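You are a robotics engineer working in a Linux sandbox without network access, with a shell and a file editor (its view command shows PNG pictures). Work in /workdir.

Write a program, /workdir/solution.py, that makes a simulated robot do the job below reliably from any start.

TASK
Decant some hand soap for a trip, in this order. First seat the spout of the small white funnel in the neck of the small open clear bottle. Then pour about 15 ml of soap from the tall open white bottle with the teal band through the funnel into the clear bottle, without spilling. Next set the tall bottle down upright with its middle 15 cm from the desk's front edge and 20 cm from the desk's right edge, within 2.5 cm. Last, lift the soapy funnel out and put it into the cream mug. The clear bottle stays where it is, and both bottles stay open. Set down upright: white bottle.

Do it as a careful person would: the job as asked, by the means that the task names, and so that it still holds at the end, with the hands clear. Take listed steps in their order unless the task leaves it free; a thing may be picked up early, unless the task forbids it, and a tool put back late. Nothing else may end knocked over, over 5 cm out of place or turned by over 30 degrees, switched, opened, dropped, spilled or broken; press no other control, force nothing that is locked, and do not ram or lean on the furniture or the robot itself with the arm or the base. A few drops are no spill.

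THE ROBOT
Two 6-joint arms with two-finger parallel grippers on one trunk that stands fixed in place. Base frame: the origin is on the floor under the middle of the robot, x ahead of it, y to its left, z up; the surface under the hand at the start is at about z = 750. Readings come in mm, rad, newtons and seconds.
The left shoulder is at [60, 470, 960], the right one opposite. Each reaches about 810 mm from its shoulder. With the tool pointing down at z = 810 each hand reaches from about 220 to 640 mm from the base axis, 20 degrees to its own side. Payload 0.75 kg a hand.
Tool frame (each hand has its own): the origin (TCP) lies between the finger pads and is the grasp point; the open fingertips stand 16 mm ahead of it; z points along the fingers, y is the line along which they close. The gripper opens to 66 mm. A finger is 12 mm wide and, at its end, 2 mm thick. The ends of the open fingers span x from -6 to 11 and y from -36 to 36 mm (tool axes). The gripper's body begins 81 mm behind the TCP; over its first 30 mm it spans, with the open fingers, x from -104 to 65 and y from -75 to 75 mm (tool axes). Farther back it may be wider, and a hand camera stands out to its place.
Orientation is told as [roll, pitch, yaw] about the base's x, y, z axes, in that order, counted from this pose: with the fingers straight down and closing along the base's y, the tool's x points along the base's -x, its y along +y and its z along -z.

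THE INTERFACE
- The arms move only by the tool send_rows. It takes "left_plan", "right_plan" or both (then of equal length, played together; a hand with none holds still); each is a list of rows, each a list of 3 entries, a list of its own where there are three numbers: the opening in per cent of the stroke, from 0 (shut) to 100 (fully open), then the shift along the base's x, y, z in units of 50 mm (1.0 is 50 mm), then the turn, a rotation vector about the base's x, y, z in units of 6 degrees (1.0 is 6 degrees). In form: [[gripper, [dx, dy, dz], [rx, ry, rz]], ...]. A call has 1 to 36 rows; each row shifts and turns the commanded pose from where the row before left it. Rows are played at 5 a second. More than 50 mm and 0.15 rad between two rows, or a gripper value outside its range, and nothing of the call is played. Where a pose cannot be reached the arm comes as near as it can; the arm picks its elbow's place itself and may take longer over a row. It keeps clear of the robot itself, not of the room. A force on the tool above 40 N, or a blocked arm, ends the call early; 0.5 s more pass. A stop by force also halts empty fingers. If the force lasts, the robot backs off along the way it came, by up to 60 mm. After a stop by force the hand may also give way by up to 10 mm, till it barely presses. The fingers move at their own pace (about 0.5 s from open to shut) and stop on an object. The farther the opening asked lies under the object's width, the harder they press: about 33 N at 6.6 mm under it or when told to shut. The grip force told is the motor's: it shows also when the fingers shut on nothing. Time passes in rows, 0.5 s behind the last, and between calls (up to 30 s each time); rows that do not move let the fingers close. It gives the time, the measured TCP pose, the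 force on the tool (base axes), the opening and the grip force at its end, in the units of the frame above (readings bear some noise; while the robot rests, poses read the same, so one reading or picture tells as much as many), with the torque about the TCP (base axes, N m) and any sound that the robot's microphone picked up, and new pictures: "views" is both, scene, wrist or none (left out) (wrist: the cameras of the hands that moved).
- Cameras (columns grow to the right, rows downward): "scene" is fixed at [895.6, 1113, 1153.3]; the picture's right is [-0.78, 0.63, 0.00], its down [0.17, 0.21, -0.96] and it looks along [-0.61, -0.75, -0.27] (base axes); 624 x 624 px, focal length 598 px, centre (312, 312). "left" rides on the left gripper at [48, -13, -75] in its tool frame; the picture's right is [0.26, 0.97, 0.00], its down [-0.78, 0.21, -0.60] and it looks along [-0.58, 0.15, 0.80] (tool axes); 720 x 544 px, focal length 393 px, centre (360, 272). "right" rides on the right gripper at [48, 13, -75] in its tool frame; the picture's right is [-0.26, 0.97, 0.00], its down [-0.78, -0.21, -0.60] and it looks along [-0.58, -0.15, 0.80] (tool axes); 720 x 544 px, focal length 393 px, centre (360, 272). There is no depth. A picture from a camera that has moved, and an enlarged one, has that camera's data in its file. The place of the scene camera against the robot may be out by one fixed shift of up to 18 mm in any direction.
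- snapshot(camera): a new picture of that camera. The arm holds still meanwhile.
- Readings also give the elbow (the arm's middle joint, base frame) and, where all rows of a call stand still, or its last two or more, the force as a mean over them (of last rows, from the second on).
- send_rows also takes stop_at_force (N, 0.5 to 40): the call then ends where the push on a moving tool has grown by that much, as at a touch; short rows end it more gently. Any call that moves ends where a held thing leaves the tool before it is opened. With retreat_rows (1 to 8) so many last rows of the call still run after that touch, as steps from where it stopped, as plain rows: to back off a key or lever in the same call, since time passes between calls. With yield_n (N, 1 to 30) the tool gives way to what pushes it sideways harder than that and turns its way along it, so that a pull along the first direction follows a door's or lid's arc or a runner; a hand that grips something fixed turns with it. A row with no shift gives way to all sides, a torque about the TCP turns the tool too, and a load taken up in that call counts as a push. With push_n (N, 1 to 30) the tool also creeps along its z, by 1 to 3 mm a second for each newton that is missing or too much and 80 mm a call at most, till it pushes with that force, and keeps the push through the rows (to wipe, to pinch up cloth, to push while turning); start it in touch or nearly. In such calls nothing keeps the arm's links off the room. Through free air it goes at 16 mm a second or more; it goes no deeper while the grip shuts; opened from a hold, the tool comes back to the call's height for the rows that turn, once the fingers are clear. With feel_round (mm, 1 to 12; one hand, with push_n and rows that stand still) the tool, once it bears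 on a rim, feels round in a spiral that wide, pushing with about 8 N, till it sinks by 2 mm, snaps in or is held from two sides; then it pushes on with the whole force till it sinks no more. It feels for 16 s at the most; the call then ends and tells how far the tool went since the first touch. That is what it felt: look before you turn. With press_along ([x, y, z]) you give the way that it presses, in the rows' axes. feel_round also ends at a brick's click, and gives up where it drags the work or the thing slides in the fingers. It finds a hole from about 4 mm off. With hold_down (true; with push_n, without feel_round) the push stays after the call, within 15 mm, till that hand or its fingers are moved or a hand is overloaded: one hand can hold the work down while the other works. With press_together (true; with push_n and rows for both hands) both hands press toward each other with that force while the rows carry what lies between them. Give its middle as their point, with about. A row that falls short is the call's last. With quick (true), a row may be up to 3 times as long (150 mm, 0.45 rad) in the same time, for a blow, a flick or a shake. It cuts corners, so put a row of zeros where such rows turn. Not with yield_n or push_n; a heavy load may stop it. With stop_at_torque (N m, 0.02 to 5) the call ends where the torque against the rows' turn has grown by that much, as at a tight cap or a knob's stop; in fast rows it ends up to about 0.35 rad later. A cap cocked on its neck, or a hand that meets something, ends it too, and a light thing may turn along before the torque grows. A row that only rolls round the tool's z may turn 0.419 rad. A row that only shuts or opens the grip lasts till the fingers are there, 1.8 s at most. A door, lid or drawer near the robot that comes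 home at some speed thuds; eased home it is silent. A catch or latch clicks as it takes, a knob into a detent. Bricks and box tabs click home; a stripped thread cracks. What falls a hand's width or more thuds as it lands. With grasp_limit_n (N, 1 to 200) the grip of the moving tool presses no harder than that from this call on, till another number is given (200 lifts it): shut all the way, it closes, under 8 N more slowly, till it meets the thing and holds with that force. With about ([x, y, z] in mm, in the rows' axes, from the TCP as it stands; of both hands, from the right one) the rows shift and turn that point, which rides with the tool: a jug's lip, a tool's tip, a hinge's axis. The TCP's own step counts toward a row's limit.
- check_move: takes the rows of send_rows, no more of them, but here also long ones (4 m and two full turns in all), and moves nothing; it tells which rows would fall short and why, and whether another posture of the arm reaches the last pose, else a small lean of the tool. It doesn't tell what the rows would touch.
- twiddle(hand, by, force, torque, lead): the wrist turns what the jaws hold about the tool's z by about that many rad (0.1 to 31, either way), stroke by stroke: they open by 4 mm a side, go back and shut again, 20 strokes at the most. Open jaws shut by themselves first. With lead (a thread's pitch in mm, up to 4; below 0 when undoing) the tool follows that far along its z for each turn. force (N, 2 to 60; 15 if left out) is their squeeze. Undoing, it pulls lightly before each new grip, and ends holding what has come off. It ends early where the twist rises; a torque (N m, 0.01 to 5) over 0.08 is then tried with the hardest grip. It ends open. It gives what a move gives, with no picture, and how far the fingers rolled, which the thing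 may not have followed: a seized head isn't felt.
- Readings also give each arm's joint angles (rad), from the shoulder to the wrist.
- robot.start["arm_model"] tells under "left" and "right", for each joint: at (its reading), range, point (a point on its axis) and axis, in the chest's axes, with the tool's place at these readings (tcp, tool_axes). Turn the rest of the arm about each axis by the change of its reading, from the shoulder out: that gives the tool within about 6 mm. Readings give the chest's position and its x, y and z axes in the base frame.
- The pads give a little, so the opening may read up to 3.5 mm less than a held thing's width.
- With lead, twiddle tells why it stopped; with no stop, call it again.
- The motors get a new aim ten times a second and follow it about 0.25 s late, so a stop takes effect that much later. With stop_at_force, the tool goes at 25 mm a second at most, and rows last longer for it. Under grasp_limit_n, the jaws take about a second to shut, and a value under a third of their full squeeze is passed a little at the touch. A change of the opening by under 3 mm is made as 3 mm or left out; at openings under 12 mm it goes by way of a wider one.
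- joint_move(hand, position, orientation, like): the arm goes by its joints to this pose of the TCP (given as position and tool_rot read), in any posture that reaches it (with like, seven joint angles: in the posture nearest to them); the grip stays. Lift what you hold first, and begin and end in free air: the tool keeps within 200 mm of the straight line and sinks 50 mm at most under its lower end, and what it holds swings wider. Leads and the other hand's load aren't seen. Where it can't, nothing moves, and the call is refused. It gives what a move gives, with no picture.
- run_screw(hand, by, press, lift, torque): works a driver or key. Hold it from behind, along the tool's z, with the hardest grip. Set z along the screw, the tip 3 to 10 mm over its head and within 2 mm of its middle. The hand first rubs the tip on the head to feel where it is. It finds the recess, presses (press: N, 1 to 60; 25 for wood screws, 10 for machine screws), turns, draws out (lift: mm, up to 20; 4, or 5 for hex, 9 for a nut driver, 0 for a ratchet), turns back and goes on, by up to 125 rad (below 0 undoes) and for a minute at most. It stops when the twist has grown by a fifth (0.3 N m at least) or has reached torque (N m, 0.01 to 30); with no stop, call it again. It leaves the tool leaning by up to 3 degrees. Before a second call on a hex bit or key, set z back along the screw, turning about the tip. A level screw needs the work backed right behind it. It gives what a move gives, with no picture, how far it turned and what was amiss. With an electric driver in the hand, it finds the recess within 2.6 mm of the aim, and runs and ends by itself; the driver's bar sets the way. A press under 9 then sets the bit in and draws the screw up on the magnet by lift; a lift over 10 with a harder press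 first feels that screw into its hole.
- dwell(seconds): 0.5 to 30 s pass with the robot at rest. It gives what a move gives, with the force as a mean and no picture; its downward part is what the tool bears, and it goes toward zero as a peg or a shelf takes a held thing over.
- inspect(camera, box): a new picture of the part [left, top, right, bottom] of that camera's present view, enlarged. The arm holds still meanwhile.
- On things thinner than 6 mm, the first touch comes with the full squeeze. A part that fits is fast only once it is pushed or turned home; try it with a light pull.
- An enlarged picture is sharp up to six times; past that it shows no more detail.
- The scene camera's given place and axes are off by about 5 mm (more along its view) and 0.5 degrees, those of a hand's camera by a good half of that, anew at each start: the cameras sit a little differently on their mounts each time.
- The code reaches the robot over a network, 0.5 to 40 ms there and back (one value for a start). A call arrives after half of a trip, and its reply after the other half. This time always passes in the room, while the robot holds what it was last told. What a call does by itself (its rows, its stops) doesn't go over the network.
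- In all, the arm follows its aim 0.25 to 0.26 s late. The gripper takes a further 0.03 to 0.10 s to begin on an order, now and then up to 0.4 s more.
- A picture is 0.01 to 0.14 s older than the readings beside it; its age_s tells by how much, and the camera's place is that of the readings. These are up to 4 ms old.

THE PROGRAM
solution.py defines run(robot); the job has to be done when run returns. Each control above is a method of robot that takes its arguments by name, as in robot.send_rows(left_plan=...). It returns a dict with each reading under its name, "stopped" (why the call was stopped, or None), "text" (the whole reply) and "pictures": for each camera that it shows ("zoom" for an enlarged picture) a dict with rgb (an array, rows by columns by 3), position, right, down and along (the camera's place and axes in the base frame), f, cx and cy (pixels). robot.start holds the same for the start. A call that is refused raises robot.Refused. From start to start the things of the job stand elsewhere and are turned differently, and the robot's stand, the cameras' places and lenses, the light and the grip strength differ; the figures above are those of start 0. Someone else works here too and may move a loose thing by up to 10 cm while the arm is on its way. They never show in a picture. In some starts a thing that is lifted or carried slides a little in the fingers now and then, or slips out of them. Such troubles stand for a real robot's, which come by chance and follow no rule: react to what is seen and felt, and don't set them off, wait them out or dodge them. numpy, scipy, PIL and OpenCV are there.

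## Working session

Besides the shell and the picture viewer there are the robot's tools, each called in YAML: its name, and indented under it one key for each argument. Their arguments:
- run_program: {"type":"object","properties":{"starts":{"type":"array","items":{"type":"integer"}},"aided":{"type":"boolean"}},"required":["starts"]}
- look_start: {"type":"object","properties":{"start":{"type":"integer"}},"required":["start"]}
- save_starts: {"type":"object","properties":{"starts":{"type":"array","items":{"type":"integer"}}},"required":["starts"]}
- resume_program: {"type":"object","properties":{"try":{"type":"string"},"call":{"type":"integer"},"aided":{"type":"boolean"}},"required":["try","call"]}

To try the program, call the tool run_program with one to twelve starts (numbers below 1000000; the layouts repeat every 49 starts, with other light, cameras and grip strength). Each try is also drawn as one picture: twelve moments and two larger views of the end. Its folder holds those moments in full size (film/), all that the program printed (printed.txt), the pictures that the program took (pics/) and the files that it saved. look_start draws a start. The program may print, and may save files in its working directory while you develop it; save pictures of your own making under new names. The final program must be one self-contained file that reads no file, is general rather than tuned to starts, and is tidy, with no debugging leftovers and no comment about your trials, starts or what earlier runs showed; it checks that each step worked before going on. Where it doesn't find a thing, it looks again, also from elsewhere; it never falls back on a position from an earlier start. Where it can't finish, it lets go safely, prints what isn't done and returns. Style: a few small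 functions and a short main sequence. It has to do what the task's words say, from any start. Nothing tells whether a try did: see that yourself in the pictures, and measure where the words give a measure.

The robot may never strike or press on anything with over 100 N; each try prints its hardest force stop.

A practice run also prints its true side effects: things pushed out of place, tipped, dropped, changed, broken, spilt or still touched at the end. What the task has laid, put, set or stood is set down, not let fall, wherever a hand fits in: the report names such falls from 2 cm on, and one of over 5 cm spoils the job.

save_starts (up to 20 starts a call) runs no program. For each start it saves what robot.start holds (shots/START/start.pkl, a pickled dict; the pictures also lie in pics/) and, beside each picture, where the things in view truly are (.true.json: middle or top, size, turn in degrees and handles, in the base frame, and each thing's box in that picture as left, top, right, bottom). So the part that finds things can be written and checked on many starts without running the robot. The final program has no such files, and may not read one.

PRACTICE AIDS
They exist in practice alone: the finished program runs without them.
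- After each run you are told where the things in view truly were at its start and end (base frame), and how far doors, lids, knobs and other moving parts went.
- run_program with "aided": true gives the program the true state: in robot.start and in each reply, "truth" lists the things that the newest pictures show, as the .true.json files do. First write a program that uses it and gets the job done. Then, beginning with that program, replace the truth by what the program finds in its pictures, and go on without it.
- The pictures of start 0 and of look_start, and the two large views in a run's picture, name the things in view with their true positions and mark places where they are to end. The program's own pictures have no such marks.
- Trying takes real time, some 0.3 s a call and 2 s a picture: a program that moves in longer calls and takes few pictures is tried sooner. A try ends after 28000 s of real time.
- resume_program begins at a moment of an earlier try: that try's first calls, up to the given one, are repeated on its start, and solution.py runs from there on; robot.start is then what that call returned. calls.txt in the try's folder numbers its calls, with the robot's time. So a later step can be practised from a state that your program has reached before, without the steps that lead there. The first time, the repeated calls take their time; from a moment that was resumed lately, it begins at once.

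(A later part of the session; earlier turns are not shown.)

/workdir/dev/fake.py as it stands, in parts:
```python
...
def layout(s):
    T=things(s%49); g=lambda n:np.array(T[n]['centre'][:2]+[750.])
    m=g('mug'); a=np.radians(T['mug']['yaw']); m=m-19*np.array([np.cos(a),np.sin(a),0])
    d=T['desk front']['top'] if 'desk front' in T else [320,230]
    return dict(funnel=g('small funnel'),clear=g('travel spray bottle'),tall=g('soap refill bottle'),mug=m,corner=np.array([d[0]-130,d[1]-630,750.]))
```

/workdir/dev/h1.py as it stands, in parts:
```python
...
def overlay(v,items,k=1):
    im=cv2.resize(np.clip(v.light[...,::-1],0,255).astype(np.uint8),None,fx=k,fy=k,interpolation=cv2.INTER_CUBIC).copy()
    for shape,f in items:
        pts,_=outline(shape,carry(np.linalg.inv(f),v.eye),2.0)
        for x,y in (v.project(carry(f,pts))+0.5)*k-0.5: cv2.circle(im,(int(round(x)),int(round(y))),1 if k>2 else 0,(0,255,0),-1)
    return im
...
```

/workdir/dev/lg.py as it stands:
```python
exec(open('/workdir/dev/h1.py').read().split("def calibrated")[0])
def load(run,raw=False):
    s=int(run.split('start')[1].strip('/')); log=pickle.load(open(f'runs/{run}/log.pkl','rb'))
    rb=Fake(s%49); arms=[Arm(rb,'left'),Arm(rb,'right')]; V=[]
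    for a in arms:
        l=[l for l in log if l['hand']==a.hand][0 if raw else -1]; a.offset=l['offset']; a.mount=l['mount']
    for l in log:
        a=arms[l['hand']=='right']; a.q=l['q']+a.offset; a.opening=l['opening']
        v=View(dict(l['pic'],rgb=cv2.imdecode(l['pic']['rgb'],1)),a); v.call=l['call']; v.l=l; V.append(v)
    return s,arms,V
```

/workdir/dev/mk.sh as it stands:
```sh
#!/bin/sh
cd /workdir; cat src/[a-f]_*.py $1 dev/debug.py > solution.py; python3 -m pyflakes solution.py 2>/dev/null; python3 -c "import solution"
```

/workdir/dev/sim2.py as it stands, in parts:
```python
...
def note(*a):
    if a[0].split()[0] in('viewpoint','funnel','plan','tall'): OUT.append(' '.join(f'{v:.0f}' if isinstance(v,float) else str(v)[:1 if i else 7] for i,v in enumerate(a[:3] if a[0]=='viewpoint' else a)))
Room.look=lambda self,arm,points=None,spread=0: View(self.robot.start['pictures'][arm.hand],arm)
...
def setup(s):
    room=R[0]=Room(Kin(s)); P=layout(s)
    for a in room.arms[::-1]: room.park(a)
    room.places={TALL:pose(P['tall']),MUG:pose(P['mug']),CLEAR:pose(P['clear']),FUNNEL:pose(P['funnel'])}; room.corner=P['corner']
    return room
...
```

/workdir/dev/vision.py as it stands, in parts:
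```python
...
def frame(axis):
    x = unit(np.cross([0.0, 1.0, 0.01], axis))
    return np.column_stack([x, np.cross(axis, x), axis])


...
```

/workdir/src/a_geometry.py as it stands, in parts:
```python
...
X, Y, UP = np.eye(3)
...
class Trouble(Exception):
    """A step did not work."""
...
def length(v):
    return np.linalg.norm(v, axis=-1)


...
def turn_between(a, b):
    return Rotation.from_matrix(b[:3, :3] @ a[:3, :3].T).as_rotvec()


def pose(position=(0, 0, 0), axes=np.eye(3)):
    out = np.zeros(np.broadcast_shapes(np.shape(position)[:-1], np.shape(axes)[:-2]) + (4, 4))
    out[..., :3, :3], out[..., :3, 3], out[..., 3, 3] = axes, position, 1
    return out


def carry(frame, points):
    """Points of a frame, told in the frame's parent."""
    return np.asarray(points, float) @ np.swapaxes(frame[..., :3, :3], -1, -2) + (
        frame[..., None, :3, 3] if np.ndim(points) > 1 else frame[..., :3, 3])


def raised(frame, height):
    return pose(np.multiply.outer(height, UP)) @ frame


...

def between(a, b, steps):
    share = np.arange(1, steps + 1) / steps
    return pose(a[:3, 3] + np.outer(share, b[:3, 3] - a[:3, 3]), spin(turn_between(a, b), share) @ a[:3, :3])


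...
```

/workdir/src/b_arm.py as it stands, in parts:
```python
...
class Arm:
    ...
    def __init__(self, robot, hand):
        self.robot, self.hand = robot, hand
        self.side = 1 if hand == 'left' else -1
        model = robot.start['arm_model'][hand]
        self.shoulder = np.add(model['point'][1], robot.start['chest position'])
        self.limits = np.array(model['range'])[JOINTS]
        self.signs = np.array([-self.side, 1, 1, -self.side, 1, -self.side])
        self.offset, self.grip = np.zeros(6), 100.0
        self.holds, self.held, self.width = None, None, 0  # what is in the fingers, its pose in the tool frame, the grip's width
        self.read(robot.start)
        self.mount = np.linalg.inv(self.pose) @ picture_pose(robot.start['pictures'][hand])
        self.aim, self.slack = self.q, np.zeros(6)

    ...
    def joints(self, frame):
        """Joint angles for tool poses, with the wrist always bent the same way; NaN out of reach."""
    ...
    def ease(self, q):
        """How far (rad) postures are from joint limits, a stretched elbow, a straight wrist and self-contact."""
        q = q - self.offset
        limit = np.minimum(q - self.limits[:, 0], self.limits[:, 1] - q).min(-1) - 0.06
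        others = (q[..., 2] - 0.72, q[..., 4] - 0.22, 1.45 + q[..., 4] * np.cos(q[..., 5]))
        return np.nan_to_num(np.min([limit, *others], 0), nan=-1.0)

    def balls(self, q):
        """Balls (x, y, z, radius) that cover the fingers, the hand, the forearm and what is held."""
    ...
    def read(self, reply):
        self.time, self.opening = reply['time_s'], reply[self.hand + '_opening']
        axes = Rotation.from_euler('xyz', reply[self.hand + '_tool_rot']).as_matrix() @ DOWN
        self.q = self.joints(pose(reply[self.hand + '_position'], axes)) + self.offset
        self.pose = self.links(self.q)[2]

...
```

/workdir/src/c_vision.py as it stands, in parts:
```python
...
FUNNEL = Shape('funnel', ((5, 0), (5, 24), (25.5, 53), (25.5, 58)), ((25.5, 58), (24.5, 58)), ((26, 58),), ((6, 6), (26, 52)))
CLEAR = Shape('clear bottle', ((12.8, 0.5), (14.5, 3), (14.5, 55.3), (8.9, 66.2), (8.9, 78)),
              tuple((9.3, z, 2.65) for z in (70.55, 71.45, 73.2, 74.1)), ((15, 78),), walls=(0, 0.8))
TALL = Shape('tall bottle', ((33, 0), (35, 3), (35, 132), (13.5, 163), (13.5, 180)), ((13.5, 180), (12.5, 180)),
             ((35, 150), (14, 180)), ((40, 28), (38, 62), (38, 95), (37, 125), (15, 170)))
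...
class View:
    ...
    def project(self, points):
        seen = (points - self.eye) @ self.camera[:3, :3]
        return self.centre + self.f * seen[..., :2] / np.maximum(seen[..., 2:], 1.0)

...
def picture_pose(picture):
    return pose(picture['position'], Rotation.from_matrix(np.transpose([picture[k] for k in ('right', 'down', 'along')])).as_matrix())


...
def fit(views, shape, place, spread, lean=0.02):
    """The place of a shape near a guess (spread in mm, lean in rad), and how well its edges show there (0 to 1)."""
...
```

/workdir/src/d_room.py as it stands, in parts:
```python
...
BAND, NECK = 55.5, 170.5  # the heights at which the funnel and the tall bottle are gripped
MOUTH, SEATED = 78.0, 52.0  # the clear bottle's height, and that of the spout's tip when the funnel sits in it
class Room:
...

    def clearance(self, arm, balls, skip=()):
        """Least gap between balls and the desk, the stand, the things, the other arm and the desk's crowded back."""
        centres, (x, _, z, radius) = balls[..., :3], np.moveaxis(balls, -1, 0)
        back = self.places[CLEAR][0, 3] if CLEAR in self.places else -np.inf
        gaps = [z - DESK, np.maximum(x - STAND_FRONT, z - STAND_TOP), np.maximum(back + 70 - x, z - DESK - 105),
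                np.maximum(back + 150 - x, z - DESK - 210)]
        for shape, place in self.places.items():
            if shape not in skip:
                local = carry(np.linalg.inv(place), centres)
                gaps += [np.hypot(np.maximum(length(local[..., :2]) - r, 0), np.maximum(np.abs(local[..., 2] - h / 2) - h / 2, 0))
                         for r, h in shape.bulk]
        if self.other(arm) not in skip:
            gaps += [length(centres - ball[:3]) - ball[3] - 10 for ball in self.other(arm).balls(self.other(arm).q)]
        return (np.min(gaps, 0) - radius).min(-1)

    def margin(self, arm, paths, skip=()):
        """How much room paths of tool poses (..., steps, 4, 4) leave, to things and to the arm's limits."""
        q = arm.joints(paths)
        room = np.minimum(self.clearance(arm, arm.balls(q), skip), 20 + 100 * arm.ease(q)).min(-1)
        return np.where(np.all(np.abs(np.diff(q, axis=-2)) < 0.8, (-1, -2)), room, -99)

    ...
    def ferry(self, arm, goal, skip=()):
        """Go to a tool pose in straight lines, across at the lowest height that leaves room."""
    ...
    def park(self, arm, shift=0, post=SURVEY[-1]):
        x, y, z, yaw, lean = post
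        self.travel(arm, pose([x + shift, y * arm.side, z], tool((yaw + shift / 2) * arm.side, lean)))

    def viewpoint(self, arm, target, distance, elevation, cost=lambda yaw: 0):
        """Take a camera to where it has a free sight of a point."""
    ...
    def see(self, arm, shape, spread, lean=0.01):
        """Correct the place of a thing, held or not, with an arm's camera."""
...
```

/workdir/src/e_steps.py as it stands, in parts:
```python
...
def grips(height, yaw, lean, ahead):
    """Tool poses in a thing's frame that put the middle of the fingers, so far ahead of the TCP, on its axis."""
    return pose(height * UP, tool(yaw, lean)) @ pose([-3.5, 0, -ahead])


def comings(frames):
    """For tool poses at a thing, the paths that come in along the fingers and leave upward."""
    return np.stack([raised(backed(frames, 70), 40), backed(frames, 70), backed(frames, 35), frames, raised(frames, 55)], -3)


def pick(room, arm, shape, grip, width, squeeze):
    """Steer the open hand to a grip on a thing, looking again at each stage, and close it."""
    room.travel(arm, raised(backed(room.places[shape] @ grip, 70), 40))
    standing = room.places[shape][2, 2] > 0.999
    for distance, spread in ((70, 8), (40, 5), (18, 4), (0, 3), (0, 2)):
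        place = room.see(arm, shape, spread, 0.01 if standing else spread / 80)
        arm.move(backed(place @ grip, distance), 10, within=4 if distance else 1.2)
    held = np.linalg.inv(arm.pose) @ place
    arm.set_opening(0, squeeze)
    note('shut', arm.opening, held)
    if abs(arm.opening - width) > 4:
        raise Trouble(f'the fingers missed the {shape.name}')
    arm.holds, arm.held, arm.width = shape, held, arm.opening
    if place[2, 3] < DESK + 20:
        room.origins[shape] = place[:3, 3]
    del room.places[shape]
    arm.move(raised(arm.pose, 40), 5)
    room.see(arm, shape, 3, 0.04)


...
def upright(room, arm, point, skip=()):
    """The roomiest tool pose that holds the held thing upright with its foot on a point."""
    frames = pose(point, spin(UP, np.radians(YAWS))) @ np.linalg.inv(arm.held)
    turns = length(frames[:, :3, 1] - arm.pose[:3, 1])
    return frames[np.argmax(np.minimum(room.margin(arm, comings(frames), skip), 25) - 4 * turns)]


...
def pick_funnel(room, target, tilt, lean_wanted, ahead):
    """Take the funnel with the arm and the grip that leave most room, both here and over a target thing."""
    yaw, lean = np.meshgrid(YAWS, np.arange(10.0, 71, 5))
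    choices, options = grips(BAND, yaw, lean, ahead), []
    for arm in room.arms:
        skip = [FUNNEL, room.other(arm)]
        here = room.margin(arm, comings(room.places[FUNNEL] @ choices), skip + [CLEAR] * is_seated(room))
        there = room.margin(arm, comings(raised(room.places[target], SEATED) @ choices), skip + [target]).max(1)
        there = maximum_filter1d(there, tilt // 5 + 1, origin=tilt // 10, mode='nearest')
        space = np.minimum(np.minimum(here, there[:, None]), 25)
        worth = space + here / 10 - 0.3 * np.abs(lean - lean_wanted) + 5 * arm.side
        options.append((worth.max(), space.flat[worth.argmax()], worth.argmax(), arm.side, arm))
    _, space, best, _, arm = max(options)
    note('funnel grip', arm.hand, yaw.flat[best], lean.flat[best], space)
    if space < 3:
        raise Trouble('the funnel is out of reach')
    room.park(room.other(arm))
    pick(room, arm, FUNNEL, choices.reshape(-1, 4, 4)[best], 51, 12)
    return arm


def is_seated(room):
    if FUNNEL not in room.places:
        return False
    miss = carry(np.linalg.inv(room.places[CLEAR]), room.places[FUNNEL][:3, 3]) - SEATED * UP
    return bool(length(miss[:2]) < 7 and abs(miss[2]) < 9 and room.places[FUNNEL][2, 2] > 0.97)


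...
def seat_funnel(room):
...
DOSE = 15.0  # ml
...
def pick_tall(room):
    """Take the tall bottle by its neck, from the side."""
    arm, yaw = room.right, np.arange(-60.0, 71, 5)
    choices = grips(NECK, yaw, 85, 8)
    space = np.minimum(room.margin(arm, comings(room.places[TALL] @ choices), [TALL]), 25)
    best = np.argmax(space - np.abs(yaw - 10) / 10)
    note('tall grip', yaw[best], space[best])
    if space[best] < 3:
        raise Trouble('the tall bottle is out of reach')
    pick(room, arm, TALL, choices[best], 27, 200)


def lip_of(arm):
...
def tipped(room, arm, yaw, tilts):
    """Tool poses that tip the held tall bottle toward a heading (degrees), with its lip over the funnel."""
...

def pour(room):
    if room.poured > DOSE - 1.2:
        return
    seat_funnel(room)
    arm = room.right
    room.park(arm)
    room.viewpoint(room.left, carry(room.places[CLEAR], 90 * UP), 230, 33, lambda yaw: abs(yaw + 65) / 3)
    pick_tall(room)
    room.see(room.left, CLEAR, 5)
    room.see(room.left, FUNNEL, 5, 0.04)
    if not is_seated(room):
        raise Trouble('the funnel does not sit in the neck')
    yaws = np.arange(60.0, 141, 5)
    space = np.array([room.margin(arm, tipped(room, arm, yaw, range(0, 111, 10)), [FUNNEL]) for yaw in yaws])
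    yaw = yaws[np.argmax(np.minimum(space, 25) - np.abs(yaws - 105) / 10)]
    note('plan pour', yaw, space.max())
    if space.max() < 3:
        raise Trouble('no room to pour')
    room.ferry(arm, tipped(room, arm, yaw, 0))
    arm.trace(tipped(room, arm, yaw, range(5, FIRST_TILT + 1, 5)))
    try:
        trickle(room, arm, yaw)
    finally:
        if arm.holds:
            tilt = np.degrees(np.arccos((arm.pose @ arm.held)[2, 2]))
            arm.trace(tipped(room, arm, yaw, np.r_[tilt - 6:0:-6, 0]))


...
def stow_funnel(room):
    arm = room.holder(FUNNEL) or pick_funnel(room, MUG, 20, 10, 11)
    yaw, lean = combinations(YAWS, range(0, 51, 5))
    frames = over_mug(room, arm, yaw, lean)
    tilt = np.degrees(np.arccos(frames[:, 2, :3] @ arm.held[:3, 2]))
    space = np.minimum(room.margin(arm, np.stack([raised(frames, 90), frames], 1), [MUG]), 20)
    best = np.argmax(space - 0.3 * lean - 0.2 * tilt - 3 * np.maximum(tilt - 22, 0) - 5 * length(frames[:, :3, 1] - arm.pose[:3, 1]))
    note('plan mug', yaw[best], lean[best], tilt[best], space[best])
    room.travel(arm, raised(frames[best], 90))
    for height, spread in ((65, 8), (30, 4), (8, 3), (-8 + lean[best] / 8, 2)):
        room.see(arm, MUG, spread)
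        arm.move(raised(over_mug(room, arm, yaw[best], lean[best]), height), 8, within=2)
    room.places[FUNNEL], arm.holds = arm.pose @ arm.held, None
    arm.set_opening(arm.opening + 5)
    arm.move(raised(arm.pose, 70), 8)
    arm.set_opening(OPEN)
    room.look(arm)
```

```bash
cd /workdir; cat > dev/ed.py <<'E'
def sub(f,a,b):
    import glob
    f=glob.glob(f'/workdir/src/{f}_*.py')[0]
    s=open(f).read(); assert s.count(a)==1,(f,a,s.count(a)); open(f,'w').write(s.replace(a,b))
def redo(f,start,end,new):
    import glob
    f=glob.glob(f'/workdir/src/{f}_*.py')[0]
    s=open(f).read(); assert s.count(start)==1,(start,s.count(start)); a=s.index(start); b=s.index(end,a+1) if end else len(s)
    open(f,'w').write(s[:a]+new+s[b:])
E
PYTHONPATH=dev python3 - <<'E'
from ed import *
sub('d','''    def clearance(self, arm, balls, skip=()):
        """Least gap between balls and the desk, the stand, the things, the other arm and the desk's crowded back."""
''','''    def clearance(self, arm, balls, skip=()):
        """Least gap between balls and the desk, the stand, the things, the other arm and the desk's crowded back."""
        other = self.other(arm)
''')
sub('d','''        if self.other(arm) not in skip:
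            gaps += [length(centres - ball[:3]) - ball[3] - 10 for ball in self.other(arm).balls(self.other(arm).q)]
''','''        if other not in skip:
            gaps += [length(centres - ball[:3]) - ball[3] - 10 for q in (other.q, *other.claim) for ball in other.balls(q)]
''')
sub('b','''        self.offset, self.grip = np.zeros(6), 100.0
''','''        self.offset, self.grip, self.claim = np.zeros(6), 100.0, ()  # claim: postures that the other arm has to leave free
''')
redo('e','def pour(room)','    room.ferry(arm, tipped','''def prepare_pour(room, arm):
    """Choose the heading to pour toward and take the left camera to where it sees the funnel and the clear bottle."""
    yaws, tilts = np.arange(60.0, 141, 5), range(0, 111, 22)
    space = np.array([room.margin(arm, tipped(room, arm, yaw, tilts), [FUNNEL, room.left]) for yaw in yaws])
    yaw = yaws[np.argmax(np.minimum(space, 12) - np.abs(yaws - 100) / 10)]
    note('plan pour', yaw, space.max())
    if space.max() < 0:
        raise Trouble('no room to pour')
    arm.claim = arm.joints(tipped(room, arm, yaw, tilts))
    room.viewpoint(room.left, carry(room.places[CLEAR], 90 * UP), 230, 33, lambda facing: abs(facing + 65) / 3)
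    arm.claim = ()
    room.see(room.left, CLEAR, 5)
    room.see(room.left, FUNNEL, 5, 0.04)
    if not is_seated(room):
        raise Trouble('the funnel does not sit in the neck')
    return yaw


def pour(room):
    if room.poured > DOSE - 1.2:
        return
    seat_funnel(room)
    room.park(room.left)
    arm = pick_tall(room)
    yaw = prepare_pour(room, arm)
''')
sub('e','''    pick(room, arm, TALL, choices[best], 27, 200)
''','''    pick(room, arm, TALL, choices[best], 27, 200)
    return arm
''')
sub('f','''    for arm in room.arms:
        if arm.holds is TALL''','''    for arm in room.arms:
        arm.claim = ()
        if arm.holds is TALL''')
E
sed -i "s/a\[:3\] if/a[:5] if/" dev/sim2.py; cd dev; time python3 sim2.py | sed 's/^\([0-9]*\) funnel.*tall gr/\1 /'
```

```text
0  10 25|plan po 95 28|v l -90 33 230|funnel  l 30 45 25|plan mu -50 25 20 20
1  10 25|plan po 95 28|v l -90 33 230|funnel  l 100 25 25|plan mu -180 25 nan 14
2  10 25|plan po 95 29|v l -90 33 230|funnel  l 10 15 25|plan mu -30 0 15 20
3  10 25|plan po 95 28|v l -90 33 230|funnel  l 60 30 25|plan mu -170 30 nan 20
4  10 25|plan po 95 29|v l -90 33 230|funnel  l -80 45 25|plan mu -170 45 nan 20
5  10 25|plan po 95 29|v l -90 33 230|funnel  l -30 15 25|plan mu -40 0 15 20
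6  10 25|plan po 95 28|v l -90 33 230|funnel  l -100 35 25|plan mu -180 35 nan 20
7  10 25|plan po 95 28|v l -90 33 230|funnel  l -130 25 25|plan mu -50 5 20 20
8  10 25|plan po 95 28|v l -90 33 230|funnel  l 20 45 25|plan mu -180 45 nan -8|!! stow_funnel the left arm does not reach
9  10 25|plan po 95 25|v l -90 33 230|funnel  l 50 35 25|plan mu -180 35 nan 4|!! stow_funnel the left arm does not reach
10  10 25|plan po 95 28|v l -90 33 230|funnel  l 60 35 25|plan mu -40 15 20 20
11  10 25|plan po 95 22|v l -90 33 230|funnel  l -60 20 25|plan mu -30 0 20 20
12  10 25|plan po 95 29|v l -80 33 276|funnel  l 0 65 25|plan mu -20 45 20 20
13  10 25|plan po 95 29|v l -90 33 230|funnel  l 10 25 25|plan mu -40 5 20 20
14  10 25|plan po 95 29|v l -90 33 230|funnel  l 0 15 25|plan mu -180 15 nan 20
15  10 25|plan po 95 28|v l -90 33 230|!! set_down the right arm has no free way
16  10 25|plan po 95 28|v l -90 33 230|funnel  l -90 45 25|plan mu -50 25 20 20
17  10 25|plan po 95 29|v l -90 33 230|funnel  l -20 50 25|plan mu -50 30 20 20
18  10 25|plan po 95 28|v l -80 33 276|funnel  l -10 50 25|plan mu -170 50 nan 20
19  10 25|plan po 95 29|v l -90 33 230|funnel  l -110 40 25|plan mu -180 40 nan 20
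20  10 25|plan po 95 28|v l -90 33 230|funnel  l 0 20 25|plan mu -170 20 nan 20
21  10 25|plan po 95 28|v l -80 28 276|funnel  r 40 50 25|plan mu 60 50 0 20
22  10 25|plan po 95 28|v l -90 33 230|funnel  l 0 45 25|plan mu -180 45 nan 20
23  10 25|plan po 95 29|v l -80 33 276|funnel  r -50 30 25|plan mu -170 30 nan -99|!! stow_funnel the right arm does not reach
24  10 25|plan po 95 29|v l -90 33 230|funnel  l -80 40 25|plan mu -180 40 nan -23|!! stow_funnel the left arm does not reach
25  10 25|plan po 95 26|v l -90 33 230|funnel  l 0 40 25|plan mu -180 40 nan 18
26  10 25|plan po 95 28|v l -90 33 230|funnel  l -110 20 25|plan mu -170 20 nan 20
27  10 25|plan po 95 28|v l -90 33 230|!! set_down the right arm has no free way
28  10 25|plan po 95 28|v l -90 33 230|funnel  l -10 40 25|plan mu -180 40 nan -25|!! stow_funnel the left arm does not reach
29  10 25|plan po 95 28|v l -90 33 230|!! set_down the right arm has no free way
30  10 25|plan po 95 29|v l -90 33 230|funnel  l -50 40 25|plan mu -180 40 nan 20
31  10 25|plan po 95 28|v l -90 33 230|funnel  l 10 35 25|plan mu -180 35 nan 19
32  10 25|plan po 95 29|v l -80 33 276|funnel  l 30 65 25|plan mu -70 45 20 20
33  10 25|plan po 95 28|v l -90 33 230|funnel  l -140 25 25|plan mu -180 25 nan 20
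34  10 25|plan po 95 28|v l -90 33 230|funnel  l 80 20 25|plan mu -180 20 nan 20
35  10 25|plan po 95 29|v l -90 33 230|funnel  l 0 40 25|plan mu -50 20 20 20
36  10 25|plan po 95 28|v l -90 33 230|funnel  l -150 30 25|plan mu -180 30 nan 13
37  10 25|plan po 95 16|v l -90 33 230|funnel  l -70 25 25|plan mu -180 25 nan 15
38  10 25|plan po 95 28|v l -90 33 230|funnel  l -80 35 25|plan mu -40 15 20 20
39  10 25|plan po 95 16|v l -90 33 230|funnel  l -60 20 25|plan mu -30 0 20 20
40  10 25|plan po 95 16|v l -90 33 230|funnel  l 50 15 25|plan mu -30 0 15 20
41  10 25|plan po 95 25|v l -90 33 230|funnel  l 30 40 25|plan mu -40 20 20 20
42  10 25|plan po 95 28|v l -90 33 230|!! set_down the right arm has no free way
43  10 25|plan po 95 28|v l -90 33 230|funnel  l -100 50 25|plan mu -50 30 20 20
44  10 25|plan po 95 28|v l -80 33 276|funnel  l -10 50 25|plan mu -170 50 nan -11|!! stow_funnel the left arm does not reach
45  10 25|plan po 95 28|v l -90 33 230|funnel  l 20 30 25|plan mu -40 10 20 20
46  10 25|plan po 95 12|v l -90 33 230|funnel  l -90 25 25|plan mu -40 5 20 20
47  10 25|plan po 95 17|v l -90 33 230|funnel  l 10 20 25|plan mu -30 0 20 20
48  10 25|plan po 95 28|v l -90 33 230|funnel  l 50 35 25|plan mu -170 35 nan 20<string>:917: RuntimeWarning: invalid value encountered in arccos

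real	3m32.655s
user	3m6.166s
sys	0m26.593s
```

```bash
cd /workdir; PYTHONPATH=dev python3 - <<'E'
from ed import *
sub('a','''def between(''','''def tilt_of(frame):
    return np.degrees(np.arctan2(length(frame[..., :2, 2]), frame[..., 2, 2]))


def between(''')
sub('e','np.degrees(np.arccos(frames[:, 2, :3] @ arm.held[:3, 2]))','tilt_of(frames @ arm.held)')
sub('e','np.degrees(np.arccos((arm.pose @ arm.held)[2, 2]))','tilt_of(arm.pose @ arm.held)')
sub('e','room.places[FUNNEL][2, 2] > 0.97','tilt_of(room.places[FUNNEL]) < 14')
sub('e','room.places[shape][2, 2] > 0.999','tilt_of(room.places[shape]) < 3')
E
sh dev/mk.sh; cd dev; cat > q2.py <<'E'
exec(open('/workdir/dev/sim2.py').read().split("if __name__=='__main__':\n  for")[0])
np.set_printoptions(precision=0)
for s in (15,27,0):
    room=setup(s); room.places[FUNNEL]=raised(room.places[CLEAR],SEATED); arm=room.right
    pour(room); room.park(room.left); goal=room.corner+[150,200,0]
    f=upright(room,arm,goal+45*UP); print(s,arm.pose[:3,3],f[:3,3],np.degrees(np.arctan2(f[1,2],f[0,2])))
    for lift in (0,40,80):
        way=[arm.pose,raised(arm.pose,lift),raised(f,lift),f]; q=arm.joints(np.vstack([between(a,b,5) for a,b in zip(way,way[1:])]))
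        print(room.clearance(arm,arm.balls(q)),100*arm.ease(q)); 
    print(np.degrees(q[[0,-1]]))
    for yaw in range(-40,50,10):
        q=arm.joints(comings(pose(goal)@grips(NECK,yaw,85,8))); print(yaw,100*arm.ease(q),np.degrees(q[3]),room.clearance(arm,arm.balls(q)).min().round())
E
python3 q2.py
```

```text
15 [ 437. -168.  972.] [ 287. -257.  970.] 69.99999999999996
[21. 21. 21. 21. 21. 35. 34. 34. 33. 33. 33. 33. 33. 33. 33.] [43. 43. 43. 43. 43. 22.  1. -9. 10. 22. 22. 22. 22. 22. 22.]
[21. 21. 21. 21. 22. 40. 65. 74. 73. 73. 65. 57. 49. 41. 33.] [46. 48. 51. 53. 56. 36. 10. -5. 28. 29. 28. 28. 27. 26. 22.]
[ 21.  21.  22.  22.  22.  51.  74. 101. 113.  85.  85.  81.  65.  49.  33.] [48. 53. 59. 64. 70. 51. 21.  0. 36. 36. 33. 31. 28. 27. 22.]
[[  58.   16.  123. -117.   63.  144.]
 [   9.   -3.  160.  115.   74. -159.]]
-40 [-11. -16. -12.  -9.  -0.] [ 79.  29. 118. -63. 101. 151.] -12.0
-30 [ -6. -12.  -8.  -4.   5.] [ 81.  26. 126. -69.  95. 153.] -12.0
-20 [-3. -8. -4.  0. 11.] [ 83.  22. 133. -76.  91. 156.] -12.0
-10 [ 0. -5. -1.  3. 15.] [ 84.  19. 141. -84.  87. 160.] -12.0
0 [ 4. -3.  1.  4. 20.] [ 84.  16. 148. -94.  84. 165.] -12.0
10 [ 7. -2.  1.  3. 25.] [  82.   14.  155. -107.   82.  170.] -12.0
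20 [11. -7. -7. -6. 24.] [  77.   12.  162. -123.   82.  175.] -12.0
30 [ -0.  -8. -12. -13.  15.] [  66.   12.  167. -143.   84.  179.] -12.0
40 [-11. -28. -15. -14.  -5.] [  51.   12.  169. -169.   86. -180.] -12.0
27 [ 449. -201.  972.] [ 287. -257.  970.] 70.0
[22. 22. 22. 22. 22. 34. 34. 34. 33. 33. 33. 33. 33. 33. 33.] [37. 37. 37. 37. 37. 17. -4. -6. 11. 22. 22. 22. 22. 22. 22.]
[22. 22. 22. 22. 22. 34. 55. 74. 73. 73. 65. 57. 49. 41. 33.] [39. 42. 44. 47. 50. 29.  3.  1. 30. 29. 28. 28. 27. 26. 22.]
[ 22.  22.  22.  22.  22.  46.  65.  90. 113.  85.  85.  81.  65.  49.  33.] [42. 47. 53. 59. 65. 44. 12. 10. 36. 36. 33. 31. 28. 27. 22.]
[[  53.   13.  128. -122.   61.  148.]
 [   9.   -3.  160.  115.   74. -159.]]
-40 [-10. -16. -12.  -9.  -0.] [ 79.  29. 118. -63. 101. 151.] -12.0
-30 [ -6. -12.  -8.  -4.   5.] [ 81.  26. 126. -69.  95. 153.] -12.0
-20 [-3. -8. -4.  0. 11.] [ 83.  22. 133. -76.  91. 156.] -12.0
-10 [ 0. -5. -1.  3. 15.] [ 84.  19. 141. -84.  87. 160.] -12.0
0 [ 4. -3.  1.  4. 20.] [ 84.  16. 148. -95.  84. 165.] -12.0
10 [ 7. -2.  1.  3. 25.] [  82.   14.  155. -107.   82.  170.] -12.0
20 [11. -7. -7. -6. 24.] [  77.   12.  162. -123.   82.  175.] -12.0
30 [ -0.  -8. -12. -13.  15.] [  66.   12.  167. -144.   84.  179.] -12.0
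40 [-11. -28. -15. -14.  -5.] [  51.   12.  169. -169.   86. -180.] -12.0
0 [ 543. -145.  972.] [ 382. -201.  970.] 9.999999999999979
[21. 21. 21. 21. 21. 35. 34. 34. 33. 33. 33. 33. 33. 33. 33.] [52. 52. 52. 52. 52. 46. 41. 37. 33. 31. 31. 31. 31. 31. 31.]
[21. 21. 21. 21. 22. 35. 57. 74. 73. 73. 65. 57. 49. 41. 33.] [54. 56. 59. 61. 63. 58. 53. 49. 47. 46. 43. 39. 36. 33. 31.]
[ 21.  21.  22.  22.  22.  48.  67.  91. 113. 113.  97.  81.  65.  49.  33.] [56. 61. 64. 62. 60. 64. 67. 64. 63. 62. 56. 49. 43. 36. 31.]
[[  47.   27.  103. -122.   52.  139.]
 [  62.   10.  139. -122.   67.  154.]]
-40 [23. 13. 15. 17. 30.] [ 67.  38.  99. -74.  98. 138.] -12.0
-30 [23. 14. 17. 20. 33.] [ 68.  34. 108. -81.  91. 142.] -12.0
-20 [23. 14. 18. 22. 36.] [ 68.  30. 117. -89.  85. 146.] -12.0
-10 [25. 15. 19. 24. 38.] [ 68.  26. 125. -98.  80. 151.] -12.0
0 [27. 15. 20. 24. 41.] [  65.   23.  132. -110.   75.  157.] -12.0
10 [29. 14. 15. 15. 34.] [  62.   20.  139. -125.   72.  163.] -12.0
20 [20.  3.  3.  5. 21.] [  56.   18.  144. -142.   71.  169.] -12.0
30 [ 5. -8. -7. -6.  4.] [  48.   17.  147. -161.   70.  175.] -12.0
40 [-13. -14. -14. -14. -13.] [  39.   16.  149.  179.   70. -180.] -12.0
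```

run_program:
  starts: [3,12]
  aided: true

```text
start 3: the program ran to its end; ended at 171 s after 111 calls; force stops 0; side effects: funnel is still touched; picture: runs/028_start3/film.png
truly, at the start (base frame, mm): small funnel middle [432.0, 57.0, 779.0], turned 1.0 degrees; travel spray bottle middle [496.0, -21.0, 789.0], turned 145.0 degrees; soap refill bottle middle [425.0, -87.0, 840.0], turned 92.0 degrees; desk front top [320.0, 280.0, 750.0], turned -90.0 degrees; mug middle [352.0, 178.0, 797.0], turned -112.0 degrees; clear sprayer hood middle [620.0, 1.0, 836.0], turned -90.0 degrees; sprayer button middle [620.0, 1.0, 837.0], slid to -0.0 (shut 0.0, open 4.0); sprayer top middle [620.0, 1.0, 790.0], turned -90.0 degrees; refill cap middle [500.0, -230.0, 759.0], turned -90.0 degrees; crumpled tissue middle [622.0, 319.0, 757.0], its own corners [[555.0, 332.0, 760.0], [608.0, 255.0, 758.0], [688.0, 299.0, 756.0], [653.0, 386.0, 755.0]], 74% lying open
truly, at the end (base frame, mm): small funnel middle [494.0, -23.0, 869.0], turned -108.0 degrees; travel spray bottle middle [497.0, -21.0, 789.0], turned 147.0 degrees; soap refill bottle middle [425.0, -87.0, 840.0], turned 92.0 degrees; desk front top [320.0, 280.0, 750.0], turned -90.0 degrees; mug middle [352.0, 178.0, 797.0], turned -112.0 degrees; clear sprayer hood middle [620.0, 1.0, 836.0], turned -90.0 degrees; sprayer button middle [620.0, 1.0, 837.0], slid to -0.0 (shut 0.0, open 4.0); sprayer top middle [620.0, 1.0, 790.0], turned -90.0 degrees; pointed cap middle [727.0, -65.0, 841.0], turned -90.0 degrees; refill cap middle [500.0, -230.0, 759.0], turned -90.0 degrees; round cap middle [733.0, -99.0, 829.0], turned -82.0 degrees; saline bottle middle [727.0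, -65.0, 787.0], turned -90.0 degrees; right desk drawer middle [390.0, -3.0, 649.0], slid to 0.0 (shut 0.0, open 350.0); cooling lotion bottle middle [733.0, -99.0, 788.0], turned -82.0 degrees; hand soap pump middle [726.0, -186.0, 937.0], slid to -0.0 (shut 0.0, open 13.0); hand soap bottle collar middle [734.0, -193.0, 836.0], turned -132.0 degrees
truly, parts that move: sprayer button slides from 0 (shut) to 4 (open) mm: -0 at the start, -0 to -0 on the way, -0 at the end; right desk drawer slides from 0 (shut) to 350 (open) mm: 0 at the start, 0 to 0 on the way, 0 at the end; hand soap pump slides from 0 (shut) to 13 (open) mm: -0 at the start, -0 to -0 on the way, -0 at the end
seat_funnel: the left arm cannot follow its path
seat_funnel: the left arm cannot follow its path
seat_funnel: the left arm cannot follow its path
seat_funnel: the left arm cannot follow its path
seat_funnel: the left arm cannot follow its path
not done: seat_funnel

start 12: the program ran to its end; ended at 454 s after 208 calls; force stops 0; side effects: funnel is still touched; funnel does not stay where it was left; picture: runs/028_start12/film.png
truly, at the start (base frame, mm): small funnel middle [441.0, 48.0, 779.0], turned -56.0 degrees; travel spray bottle middle [522.0, -127.0, 789.0], turned 31.0 degrees; soap refill bottle middle [433.0, -214.0, 840.0], turned -59.0 degrees; desk front top [320.0, 180.0, 750.0], turned -90.0 degrees; mug middle [262.0, 233.0, 797.0], turned -52.0 degrees; refill cap middle [500.0, -330.0, 759.0], turned -90.0 degrees; clear sprayer hood middle [620.0, -99.0, 836.0], turned -90.0 degrees; sprayer button middle [620.0, -99.0, 837.0], slid to -0.0 (shut 0.0, open 4.0); hand soap pump middle [726.0, -286.0, 937.0], slid to -0.0 (shut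 0.0, open 13.0); sprayer top middle [620.0, -100.0, 790.0], turned -90.0 degrees
truly, at the end (base frame, mm): small funnel middle [497.0, -138.0, 858.0], turned -8.0 degrees; travel spray bottle middle [522.0, -127.0, 789.0], turned 31.0 degrees; soap refill bottle middle [433.0, -214.0, 840.0], turned -59.0 degrees; desk front top [320.0, 180.0, 750.0], turned -90.0 degrees; mug middle [262.0, 233.0, 797.0], turned -52.0 degrees; sprayer button middle [620.0, -99.0, 837.0], slid to -0.0 (shut 0.0, open 4.0); sprayer top middle [620.0, -100.0, 790.0], turned -90.0 degrees; refill cap middle [500.0, -330.0, 759.0], turned -90.0 degrees; pointed cap middle [726.0, -165.0, 841.0], turned -90.0 degrees; saline bottle middle [726.0, -165.0, 787.0], turned -90.0 degrees; right desk drawer middle [390.0, -103.0, 649.0], slid to 0.0 (shut 0.0, open 350.0); leather pouch middle [753.0, -2.0, 789.0]; crumpled tissue middle [622.0, 219.0, 757.0], its own corners [[555.0, 232.0, 760.0], [608.0, 155.0, 758.0], [688.0, 199.0, 756.0], [653.0, 286.0, 755.0]], 74% lying open; USB plug middle [766.0, 146.0, 758.0], turned 82.0 degrees
truly, parts that move: sprayer button slides from 0 (shut) to 4 (open) mm: -0 at the start, -0 to -0 on the way, -0 at the end; hand soap pump slides from 0 (shut) to 13 (open) mm: -0 at the start, -0 to -0 on the way, -0 at the end; right desk drawer slides from 0 (shut) to 350 (open) mm: 0 at the start, 0 to 0 on the way, 0 at the end
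seat_funnel: the funnel is not where it was
seat_funnel: the right camera has no place to look from
seat_funnel: the right camera has no place to look from
seat_funnel: the right camera has no place to look from
seat_funnel: the right camera has no place to look from
not done: seat_funnel
```

```bash
cd /workdir; cut -c1-130 runs/028_start3/notes.txt | head -70; echo; cut -c1-130 runs/028_start12/notes.txt | sed -n 11,75p
```

```text
  1       true funnel [432.0, 57.0, 779.0] 0
  1       true clear [496.0, -21.0, 789.0] 0
  1       true tall [425.0, -87.0, 840.0] 0
  1       true mug [352.0, 178.0, 797.0] 0
 30 calibration 2.49 [ 0.5 -0.2 -0.2 -0.7 -0.2  1.6] [ 1.2  0.   0.  -4.3 -0.5  2.3]
 30 corner [ 188. -354.  750.] 0.69
 30 search tall bottle [428. -92. 750.] ax[0. 0.] 0.45
 30 search mug [360. 192. 750.] ax[0. 0.] 0.41
 30 search clear bottle [496. -28. 750.] ax[0. 0.] 0.31
 30 search funnel [493. -25. 799.] ax[0. 0.] 0.03
 30 search funnel [432.  56. 750.] ax[0. 0.] 0.42
 30 funnel grip left 40.00 30.00 13.23
 33 see left funnel [428.9  51.1 755.2] ax[-0.5  0.7] 0.60
 35 see left funnel [429.1  52.2 755.4] ax[-0.4  0.7] 0.56
 37 see left funnel [429.4  52.7 754.9] ax[-0.3  0.7] 0.57
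 39 see left funnel [430.   52.8 754.5] ax[-0.6  0.6] 0.59
 41 see left funnel [430.1  52.8 754.1] ax[-0.6  0.7] 0.56
 43       true funnel [433.0, 56.0, 779.0] 1
 44       true funnel [433.0, 57.0, 779.0] 1
 44 shut 48.90 [31.   0.9 57. ] ax[-49.9  -0.1] z-0.87
 45       true funnel [433.0, 56.0, 816.0] 1
 46 see left funnel [431.1  53.4 790.4] ax[-0.  -0.9] 0.55
 47       true funnel [498.0, -26.0, 903.0] 1
 48       true funnel [497.0, -24.0, 874.0] 2
 48 viewpoint right 90.00 33.00 252.00 19.00 31.16
 49       true funnel [497.0, -24.0, 872.0] 2
 50 see right clear bottle [498.3 -22.2 751.7] ax[ 0.7 -1.6] 0.48
 51 see right funnel [500.  -23.2 842.6] ax[ 4.6 -1.8] 0.43
 51 viewpoint right 0.00 33.00 252.00 19.00 27.80
 52       true funnel [497.0, -23.0, 871.0] 2
 53 see right clear bottle [504.5 -27.1 749.6] ax[ 0.5 -0.4] 0.42
 54 see right funnel [496.4 -29.5 844.3] ax[ 3.6 -0.7] 0.39
 54 depth fix -10.94
 54 miss [ 0.7 -3.2 10.9] 0
 55       true funnel [497.0, -22.0, 867.0] 2
 56       true funnel [496.0, -22.0, 867.0] 2
 56 see right funnel [495.5 -28.6 839.7] ax[ 4.  -0.8] 0.39
 56 miss [-0.2 -2.3  6.3] 0
 57       true funnel [496.0, -21.0, 866.0] 2
 58 see right funnel [495.1 -27.5 839.2] ax[ 4.3 -1.1] 0.39
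 58 miss [-0.6 -1.2  5.8] 0.33
 59       true funnel [497.0, -20.0, 866.0] 2
 60 see right funnel [495.5 -26.7 838.9] ax[ 4.4 -1.2] 0.39
 60 miss [-0.2 -0.4  5.5] 0
 61       true funnel [498.0, -20.0, 866.0] 2
 62 see right funnel [496.5 -26.5 838.4] ax[ 4.2 -1.1] 0.39
 62 miss [ 0.8 -0.2  5. ] 0.98
 63       true funnel [497.0, -19.0, 864.0] 3
 64 see right funnel [495.2 -26.2 836.2] ax[ 5. -1.] 0.39
 64 miss [-0.5  0.1  2.8] 0
 65       true funnel [497.0, -19.0, 863.0] 3
 66 see right funnel [495.  -26.3 835.8] ax[ 5.1 -0.9] 0.39
 66 miss [-0.6 -0.   2.4] 1.16
 67       true funnel [497.0, -19.0, 862.0] 2
 68 see right funnel [495.8 -26.7 834.5] ax[ 4.9 -0.8] 0.37
 68 miss [ 0.1 -0.4  1.1] 1.32
 69       true funnel [498.0, -20.0, 860.0] 2
 70 see right funnel [496.1 -27.3 832.9] ax[ 4.8 -0.6] 0.39
 70 miss [ 0.5 -1.  -0.5] 1.24
 71       true funnel [498.0, -20.0, 857.0] 2
 72 see right funnel [496.2 -27.1 830. ] ax[ 4.8 -0.5] 0.37
 72 miss [ 0.5 -0.7 -3.4] 0
 73       true funnel [499.0, -20.0, 857.0] 1
 73       true clear [497.0, -21.0, 789.0] 1
 74 see right funnel [497.5 -27.2 829.7] ax[ 3.8 -1.5] 0.38
 74 miss [ 1.9 -0.8 -3.7] 1.12
 76       true funnel [498.0, -20.0, 857.0] 1
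 76 see right funnel [497.4 -27.2 829.6] ax[ 2.7 -1.4] 0.38
 76 miss [ 1.7 -0.9 -3.8] 2.55
 77       true funnel [499.0, -18.0, 898.0] 2

 30 search funnel [444.  48. 750.] ax[0. 0.] 0.51
 30 funnel grip left -90.00 65.00 24.95
 33 see left funnel [441.4  52.4 751.8] ax[-0.1  0.4] 0.55
 35 see left funnel [441.8  52.6 751.7] ax[-0.1 -0.2] 0.56
 37 see left funnel [441.7  51.9 751.4] ax[-0.4 -0. ] 0.59
 39 see left funnel [442.2  50.5 751.9] ax[-0.9  2.6] 0.52
 41 see left funnel [441.6  49.9 751.6] ax[-0.6  0.6] 0.26
 44       true funnel [440.0, 47.0, 780.0] 1
 45 shut 48.20 [53.6  0.5 32.7] ax[-90.5  -0.1] z-0.42
 46       true funnel [441.0, 46.0, 820.0] 1
 47 see left funnel [442.4  48.1 792.7] ax[-2.1  0.9] 0.31
 48       true funnel [519.0, -131.0, 898.0] 1
 49       true funnel [518.0, -132.0, 874.0] 1
 49 viewpoint right 110.00 33.00 210.00 19.00 27.88
 50       true funnel [518.0, -132.0, 871.0] 1
 51 see right clear bottle [ 521.9 -124.9  747.4] ax[-0.3 -0.9] 0.44
 52 see right funnel [ 515.8 -133.3  842.6] ax[ 1.9 -0.2] 0.58
 52 viewpoint right 10.00 28.00 252.00 34.00 27.39
 53       true funnel [517.0, -132.0, 868.0] 1
 55 see right clear bottle [ 526.3 -129.2  747.2] ax[-0.3  0.2] 0.49
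 56 see right funnel [ 513.4 -131.9  840.3] ax[ 2.5 -1.5] 0.40
 56 depth fix -6.66
 56 miss [-6.9 -3.  12. ] 0
 57       true funnel [522.0, -130.0, 867.0] 1
 58 see right funnel [ 518.6 -130.2  840.2] ax[ 1.8 -0.2] 0.36
 58 miss [-1.7 -1.2 11.8] 3.47
 59       true funnel [525.0, -129.0, 906.0] 1
 60       true funnel [523.0, -130.0, 888.0] 1
 60 viewpoint right 110.00 33.00 210.00 19.00 28.08
 61       true funnel [523.0, -129.0, 884.0] 1
 62 see right clear bottle [ 521.1 -125.   747.7] ax[-0.  -0.8] 0.44
 63 see right funnel [ 522.6 -130.5  854.4] ax[1.2 0.3] 0.59
 63 viewpoint right 10.00 33.00 252.00 34.00 26.72
 64       true funnel [523.0, -128.0, 882.0] 1
 65 see right clear bottle [ 524.5 -127.6  746.1] ax[1.3 0.2] 0.49
 66       true funnel [523.0, -128.0, 881.0] 1
 66 see right funnel [ 520.5 -129.9  854.6] ax[ 1.  -0.3] 0.36
 66 depth fix -6.90
 66 miss [ 0.9 -2.3 26.8] 0
 67       true funnel [522.0, -127.0, 874.0] 1
 68 see right funnel [ 513.  -128.4  839.3] ax[ 1.5 -1.9] 0.17
 68 TROUBLE seat_funnel the funnel is not where it was
 69       true funnel [525.0, -128.0, 925.0] 1
 70       true funnel [525.0, -128.0, 926.0] 1
 71       true funnel [525.0, -128.0, 928.0] 1
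 72       true funnel [524.0, -129.0, 929.0] 1
 73       true funnel [525.0, -129.0, 931.0] 1
 74       true funnel [231.0, 412.0, 1081.0] 62
 75       true funnel [268.0, 104.0, 1020.0] 78
 76       true funnel [268.0, 104.0, 1019.0] 78
 77       true funnel [388.0, 138.0, 1041.0] 66
 79       true funnel [402.0, 303.0, 1045.0] 57
 81       true funnel [305.0, 255.0, 1066.0] 81
 83       true funnel [411.0, 451.0, 1063.0] 74
 85       true funnel [230.0, 415.0, 1068.0] 63
 87       true funnel [229.0, 414.0, 1068.0] 63
 89       true funnel [228.0, 414.0, 1068.0] 63
 91       true funnel [228.0, 414.0, 1067.0] 63
 93       true funnel [228.0, 415.0, 1067.0] 63
 95       true funnel [227.0, 415.0, 1067.0] 63
 97       true funnel [227.0, 415.0, 1068.0] 63
 98 search tall bottle [ 432. -216.  750.] ax[0. 0.] 0.53
 98 search mug [252. 248. 750.] ax[0. 0.] 0.35
 98 search clear bottle [ 524. -128.  750.] ax[0. 0.] 0.39
 99       true funnel [499.0, -134.0, 883.0] 2
```

```bash
cd /workdir; cut -c1-130 runs/028_start3/notes.txt | sed -n 70,82p; cd dev; cat > p9.py <<'E'
exec(open('/workdir/dev/lg.py').read())
np.set_printoptions(precision=2)
s,arms,V=load('028_start3'); T={int(l.split()[0]):l.split()[1] for l in open('runs/028_start3/calls.txt') if l[0].isdigit()}
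W=[v for v in V if 53<=v.call<=76]; P0=picture_pose(W[0].l['pic'])
for v in W:
    P=picture_pose(v.l['pic']); print(v.call,T[v.call],P[:3,3]-P0[:3,3],1000*turn_between(P0,P),v.l['pic'].keys() if v is W[0] else '')
ims=[]
for v in (W[0],W[1],W[-4],W[-1]): ims.append(np.clip(v.light[::-1,::-1,::-1]*1.3,0,255).astype(np.uint8)[:,180:540])
cv2.imwrite('dev/m.png',np.hstack(ims))
E
python3 p9.py
```

```text
 77       true funnel [499.0, -18.0, 898.0] 2
 77       true clear [496.0, -21.0, 789.0] 0
 78       true funnel [497.0, -17.0, 873.0] 2
 78 viewpoint right 100.00 33.00 252.00 19.00 30.31
 79       true funnel [497.0, -17.0, 871.0] 3
 80 see right clear bottle [497.1 -22.4 750.9] ax[ 1.3 -2. ] 0.44
 81 see right funnel [500.1 -20.4 845. ] ax[ 2.9 -5. ] 0.49
 81 viewpoint right 0.00 33.00 252.00 19.00 29.59
 82       true funnel [497.0, -16.0, 869.0] 3
 83 see right clear bottle [500.9 -27.  751.7] ax[ 0.5 -0.5] 0.41
 84 see right funnel [495.6 -21.3 841.9] ax[ 2.9 -4.1] 0.40
 84 depth fix -8.83
 84 miss [1.7 5.4 7.5] 0
53 112.8 [0. 0. 0.] [0. 0. 0.] dict_keys(['position', 'right', 'down', 'along', 'f', 'cx', 'cy', 'age_s', 'rgb'])
54 113.0 [0.2 0.3 0.2] [ 0.03 -2.01  0.71] 
56 114.0 [0.2 0.5 0.3] [ 0.48 -2.36  0.8 ] 
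58 114.9 [0.2 0.7 0.4] [ 0.84 -2.61  0.88] 
60 116.0 [0.  1.  0.4] [ 0.97 -2.64  0.64] 
62 116.9 [0.  1.1 0.4] [ 1.22 -2.83  0.69] 
64 117.8 [0.  1.2 0.5] [ 1.42 -2.95  0.74] 
66 118.7 [0.  1.3 0.5] [ 1.6  -3.09  0.85] 
68 119.6 [0.  1.4 0.5] [ 1.69 -3.2   0.87] 
70 120.4 [0.  1.5 0.5] [ 1.84 -3.33  0.9 ] 
72 121.4 [0.3 1.5 0.3] [ 1.82 -3.35  1.17] 
74 122.3 [0.3 1.5 0.2] [ 1.92 -3.43  1.23] 
76 123.2 [0.3 1.6 0.2] [ 1.92 -3.48  1.23] 
```

View /workdir/dev/m.png

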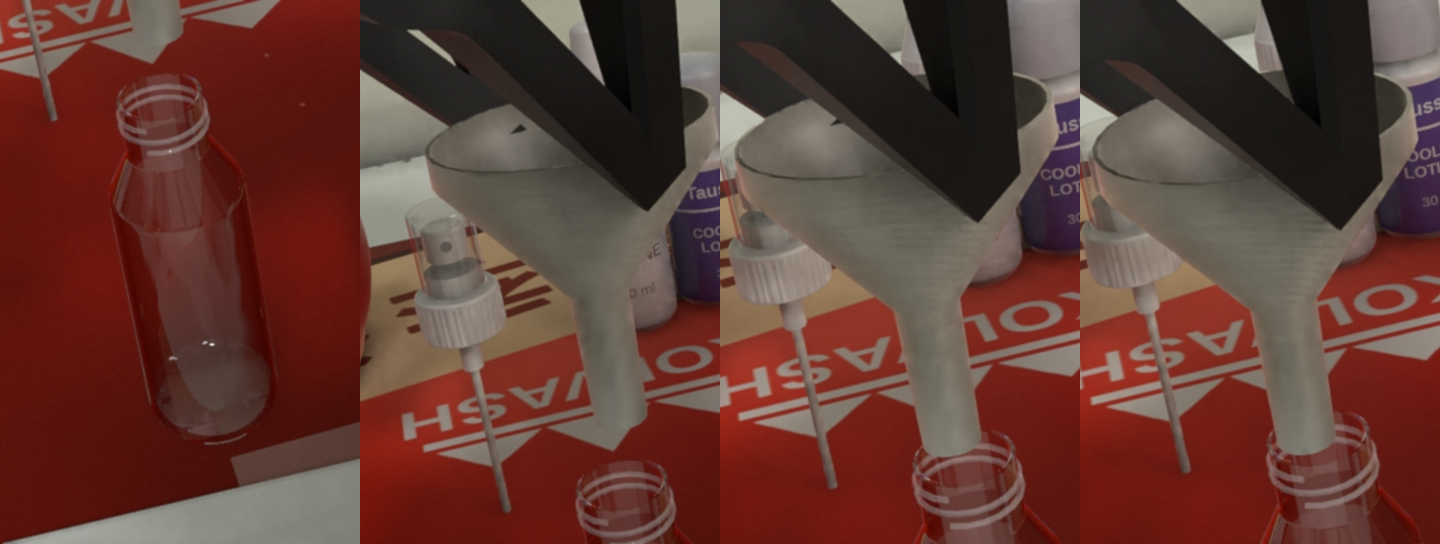

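```bash
cd /workdir/dev; cat > p10.py <<'E'
exec(open('/workdir/dev/lg.py').read())
ims=[]
for run,calls in (('028_start3',(50,53,72)),('028_start12',(51,55,56))):
    s,arms,V=load(run)
    for c,sh in zip(calls,(CLEAR,CLEAR,FUNNEL)):
        v=[v for v in V if v.call==c][0]; P=pose(layout(s)['clear']) if sh is CLEAR else pose({72:[496,-27,830],56:[513,-132,840]}[c])
        p,sc=fit([v],sh,P,5,.012 if sh is CLEAR else .04); print(p[:3,3]-P[:3,3],sc)
        v.light*=1.4; cx,cy=v.project(carry(p,(66 if sh is CLEAR else 30)*UP)).astype(int); k=2.2 if sh is CLEAR else 1.1; h=int(200/k)
        im=overlay(v,[(sh,p)],k); im=cv2.copyMakeBorder(im,300,300,300,300,0); ims.append(im[int(cy*k)+100:int(cy*k)+500,int(cx*k)+100:int(cx*k)+500][::-1,::-1])
cv2.imwrite('dev/m.png',np.vstack([np.hstack(ims[:3]),np.hstack(ims[3:])]))
E
python3 p10.py
```

```text
[ 2.3 -1.3  1.8] 0.48265235103777987
[ 4.5 -5.2  3.7] 0.4227493851273148
[ 0.2 -0.1  0. ] 0.3743516683104498
[ 0.1  1.4 -3. ] 0.4326238278989439
[ 4.3 -2.2 -2.8] 0.4877866625345941
[0.2 0.1 0.4] 0.3973906435176522
```

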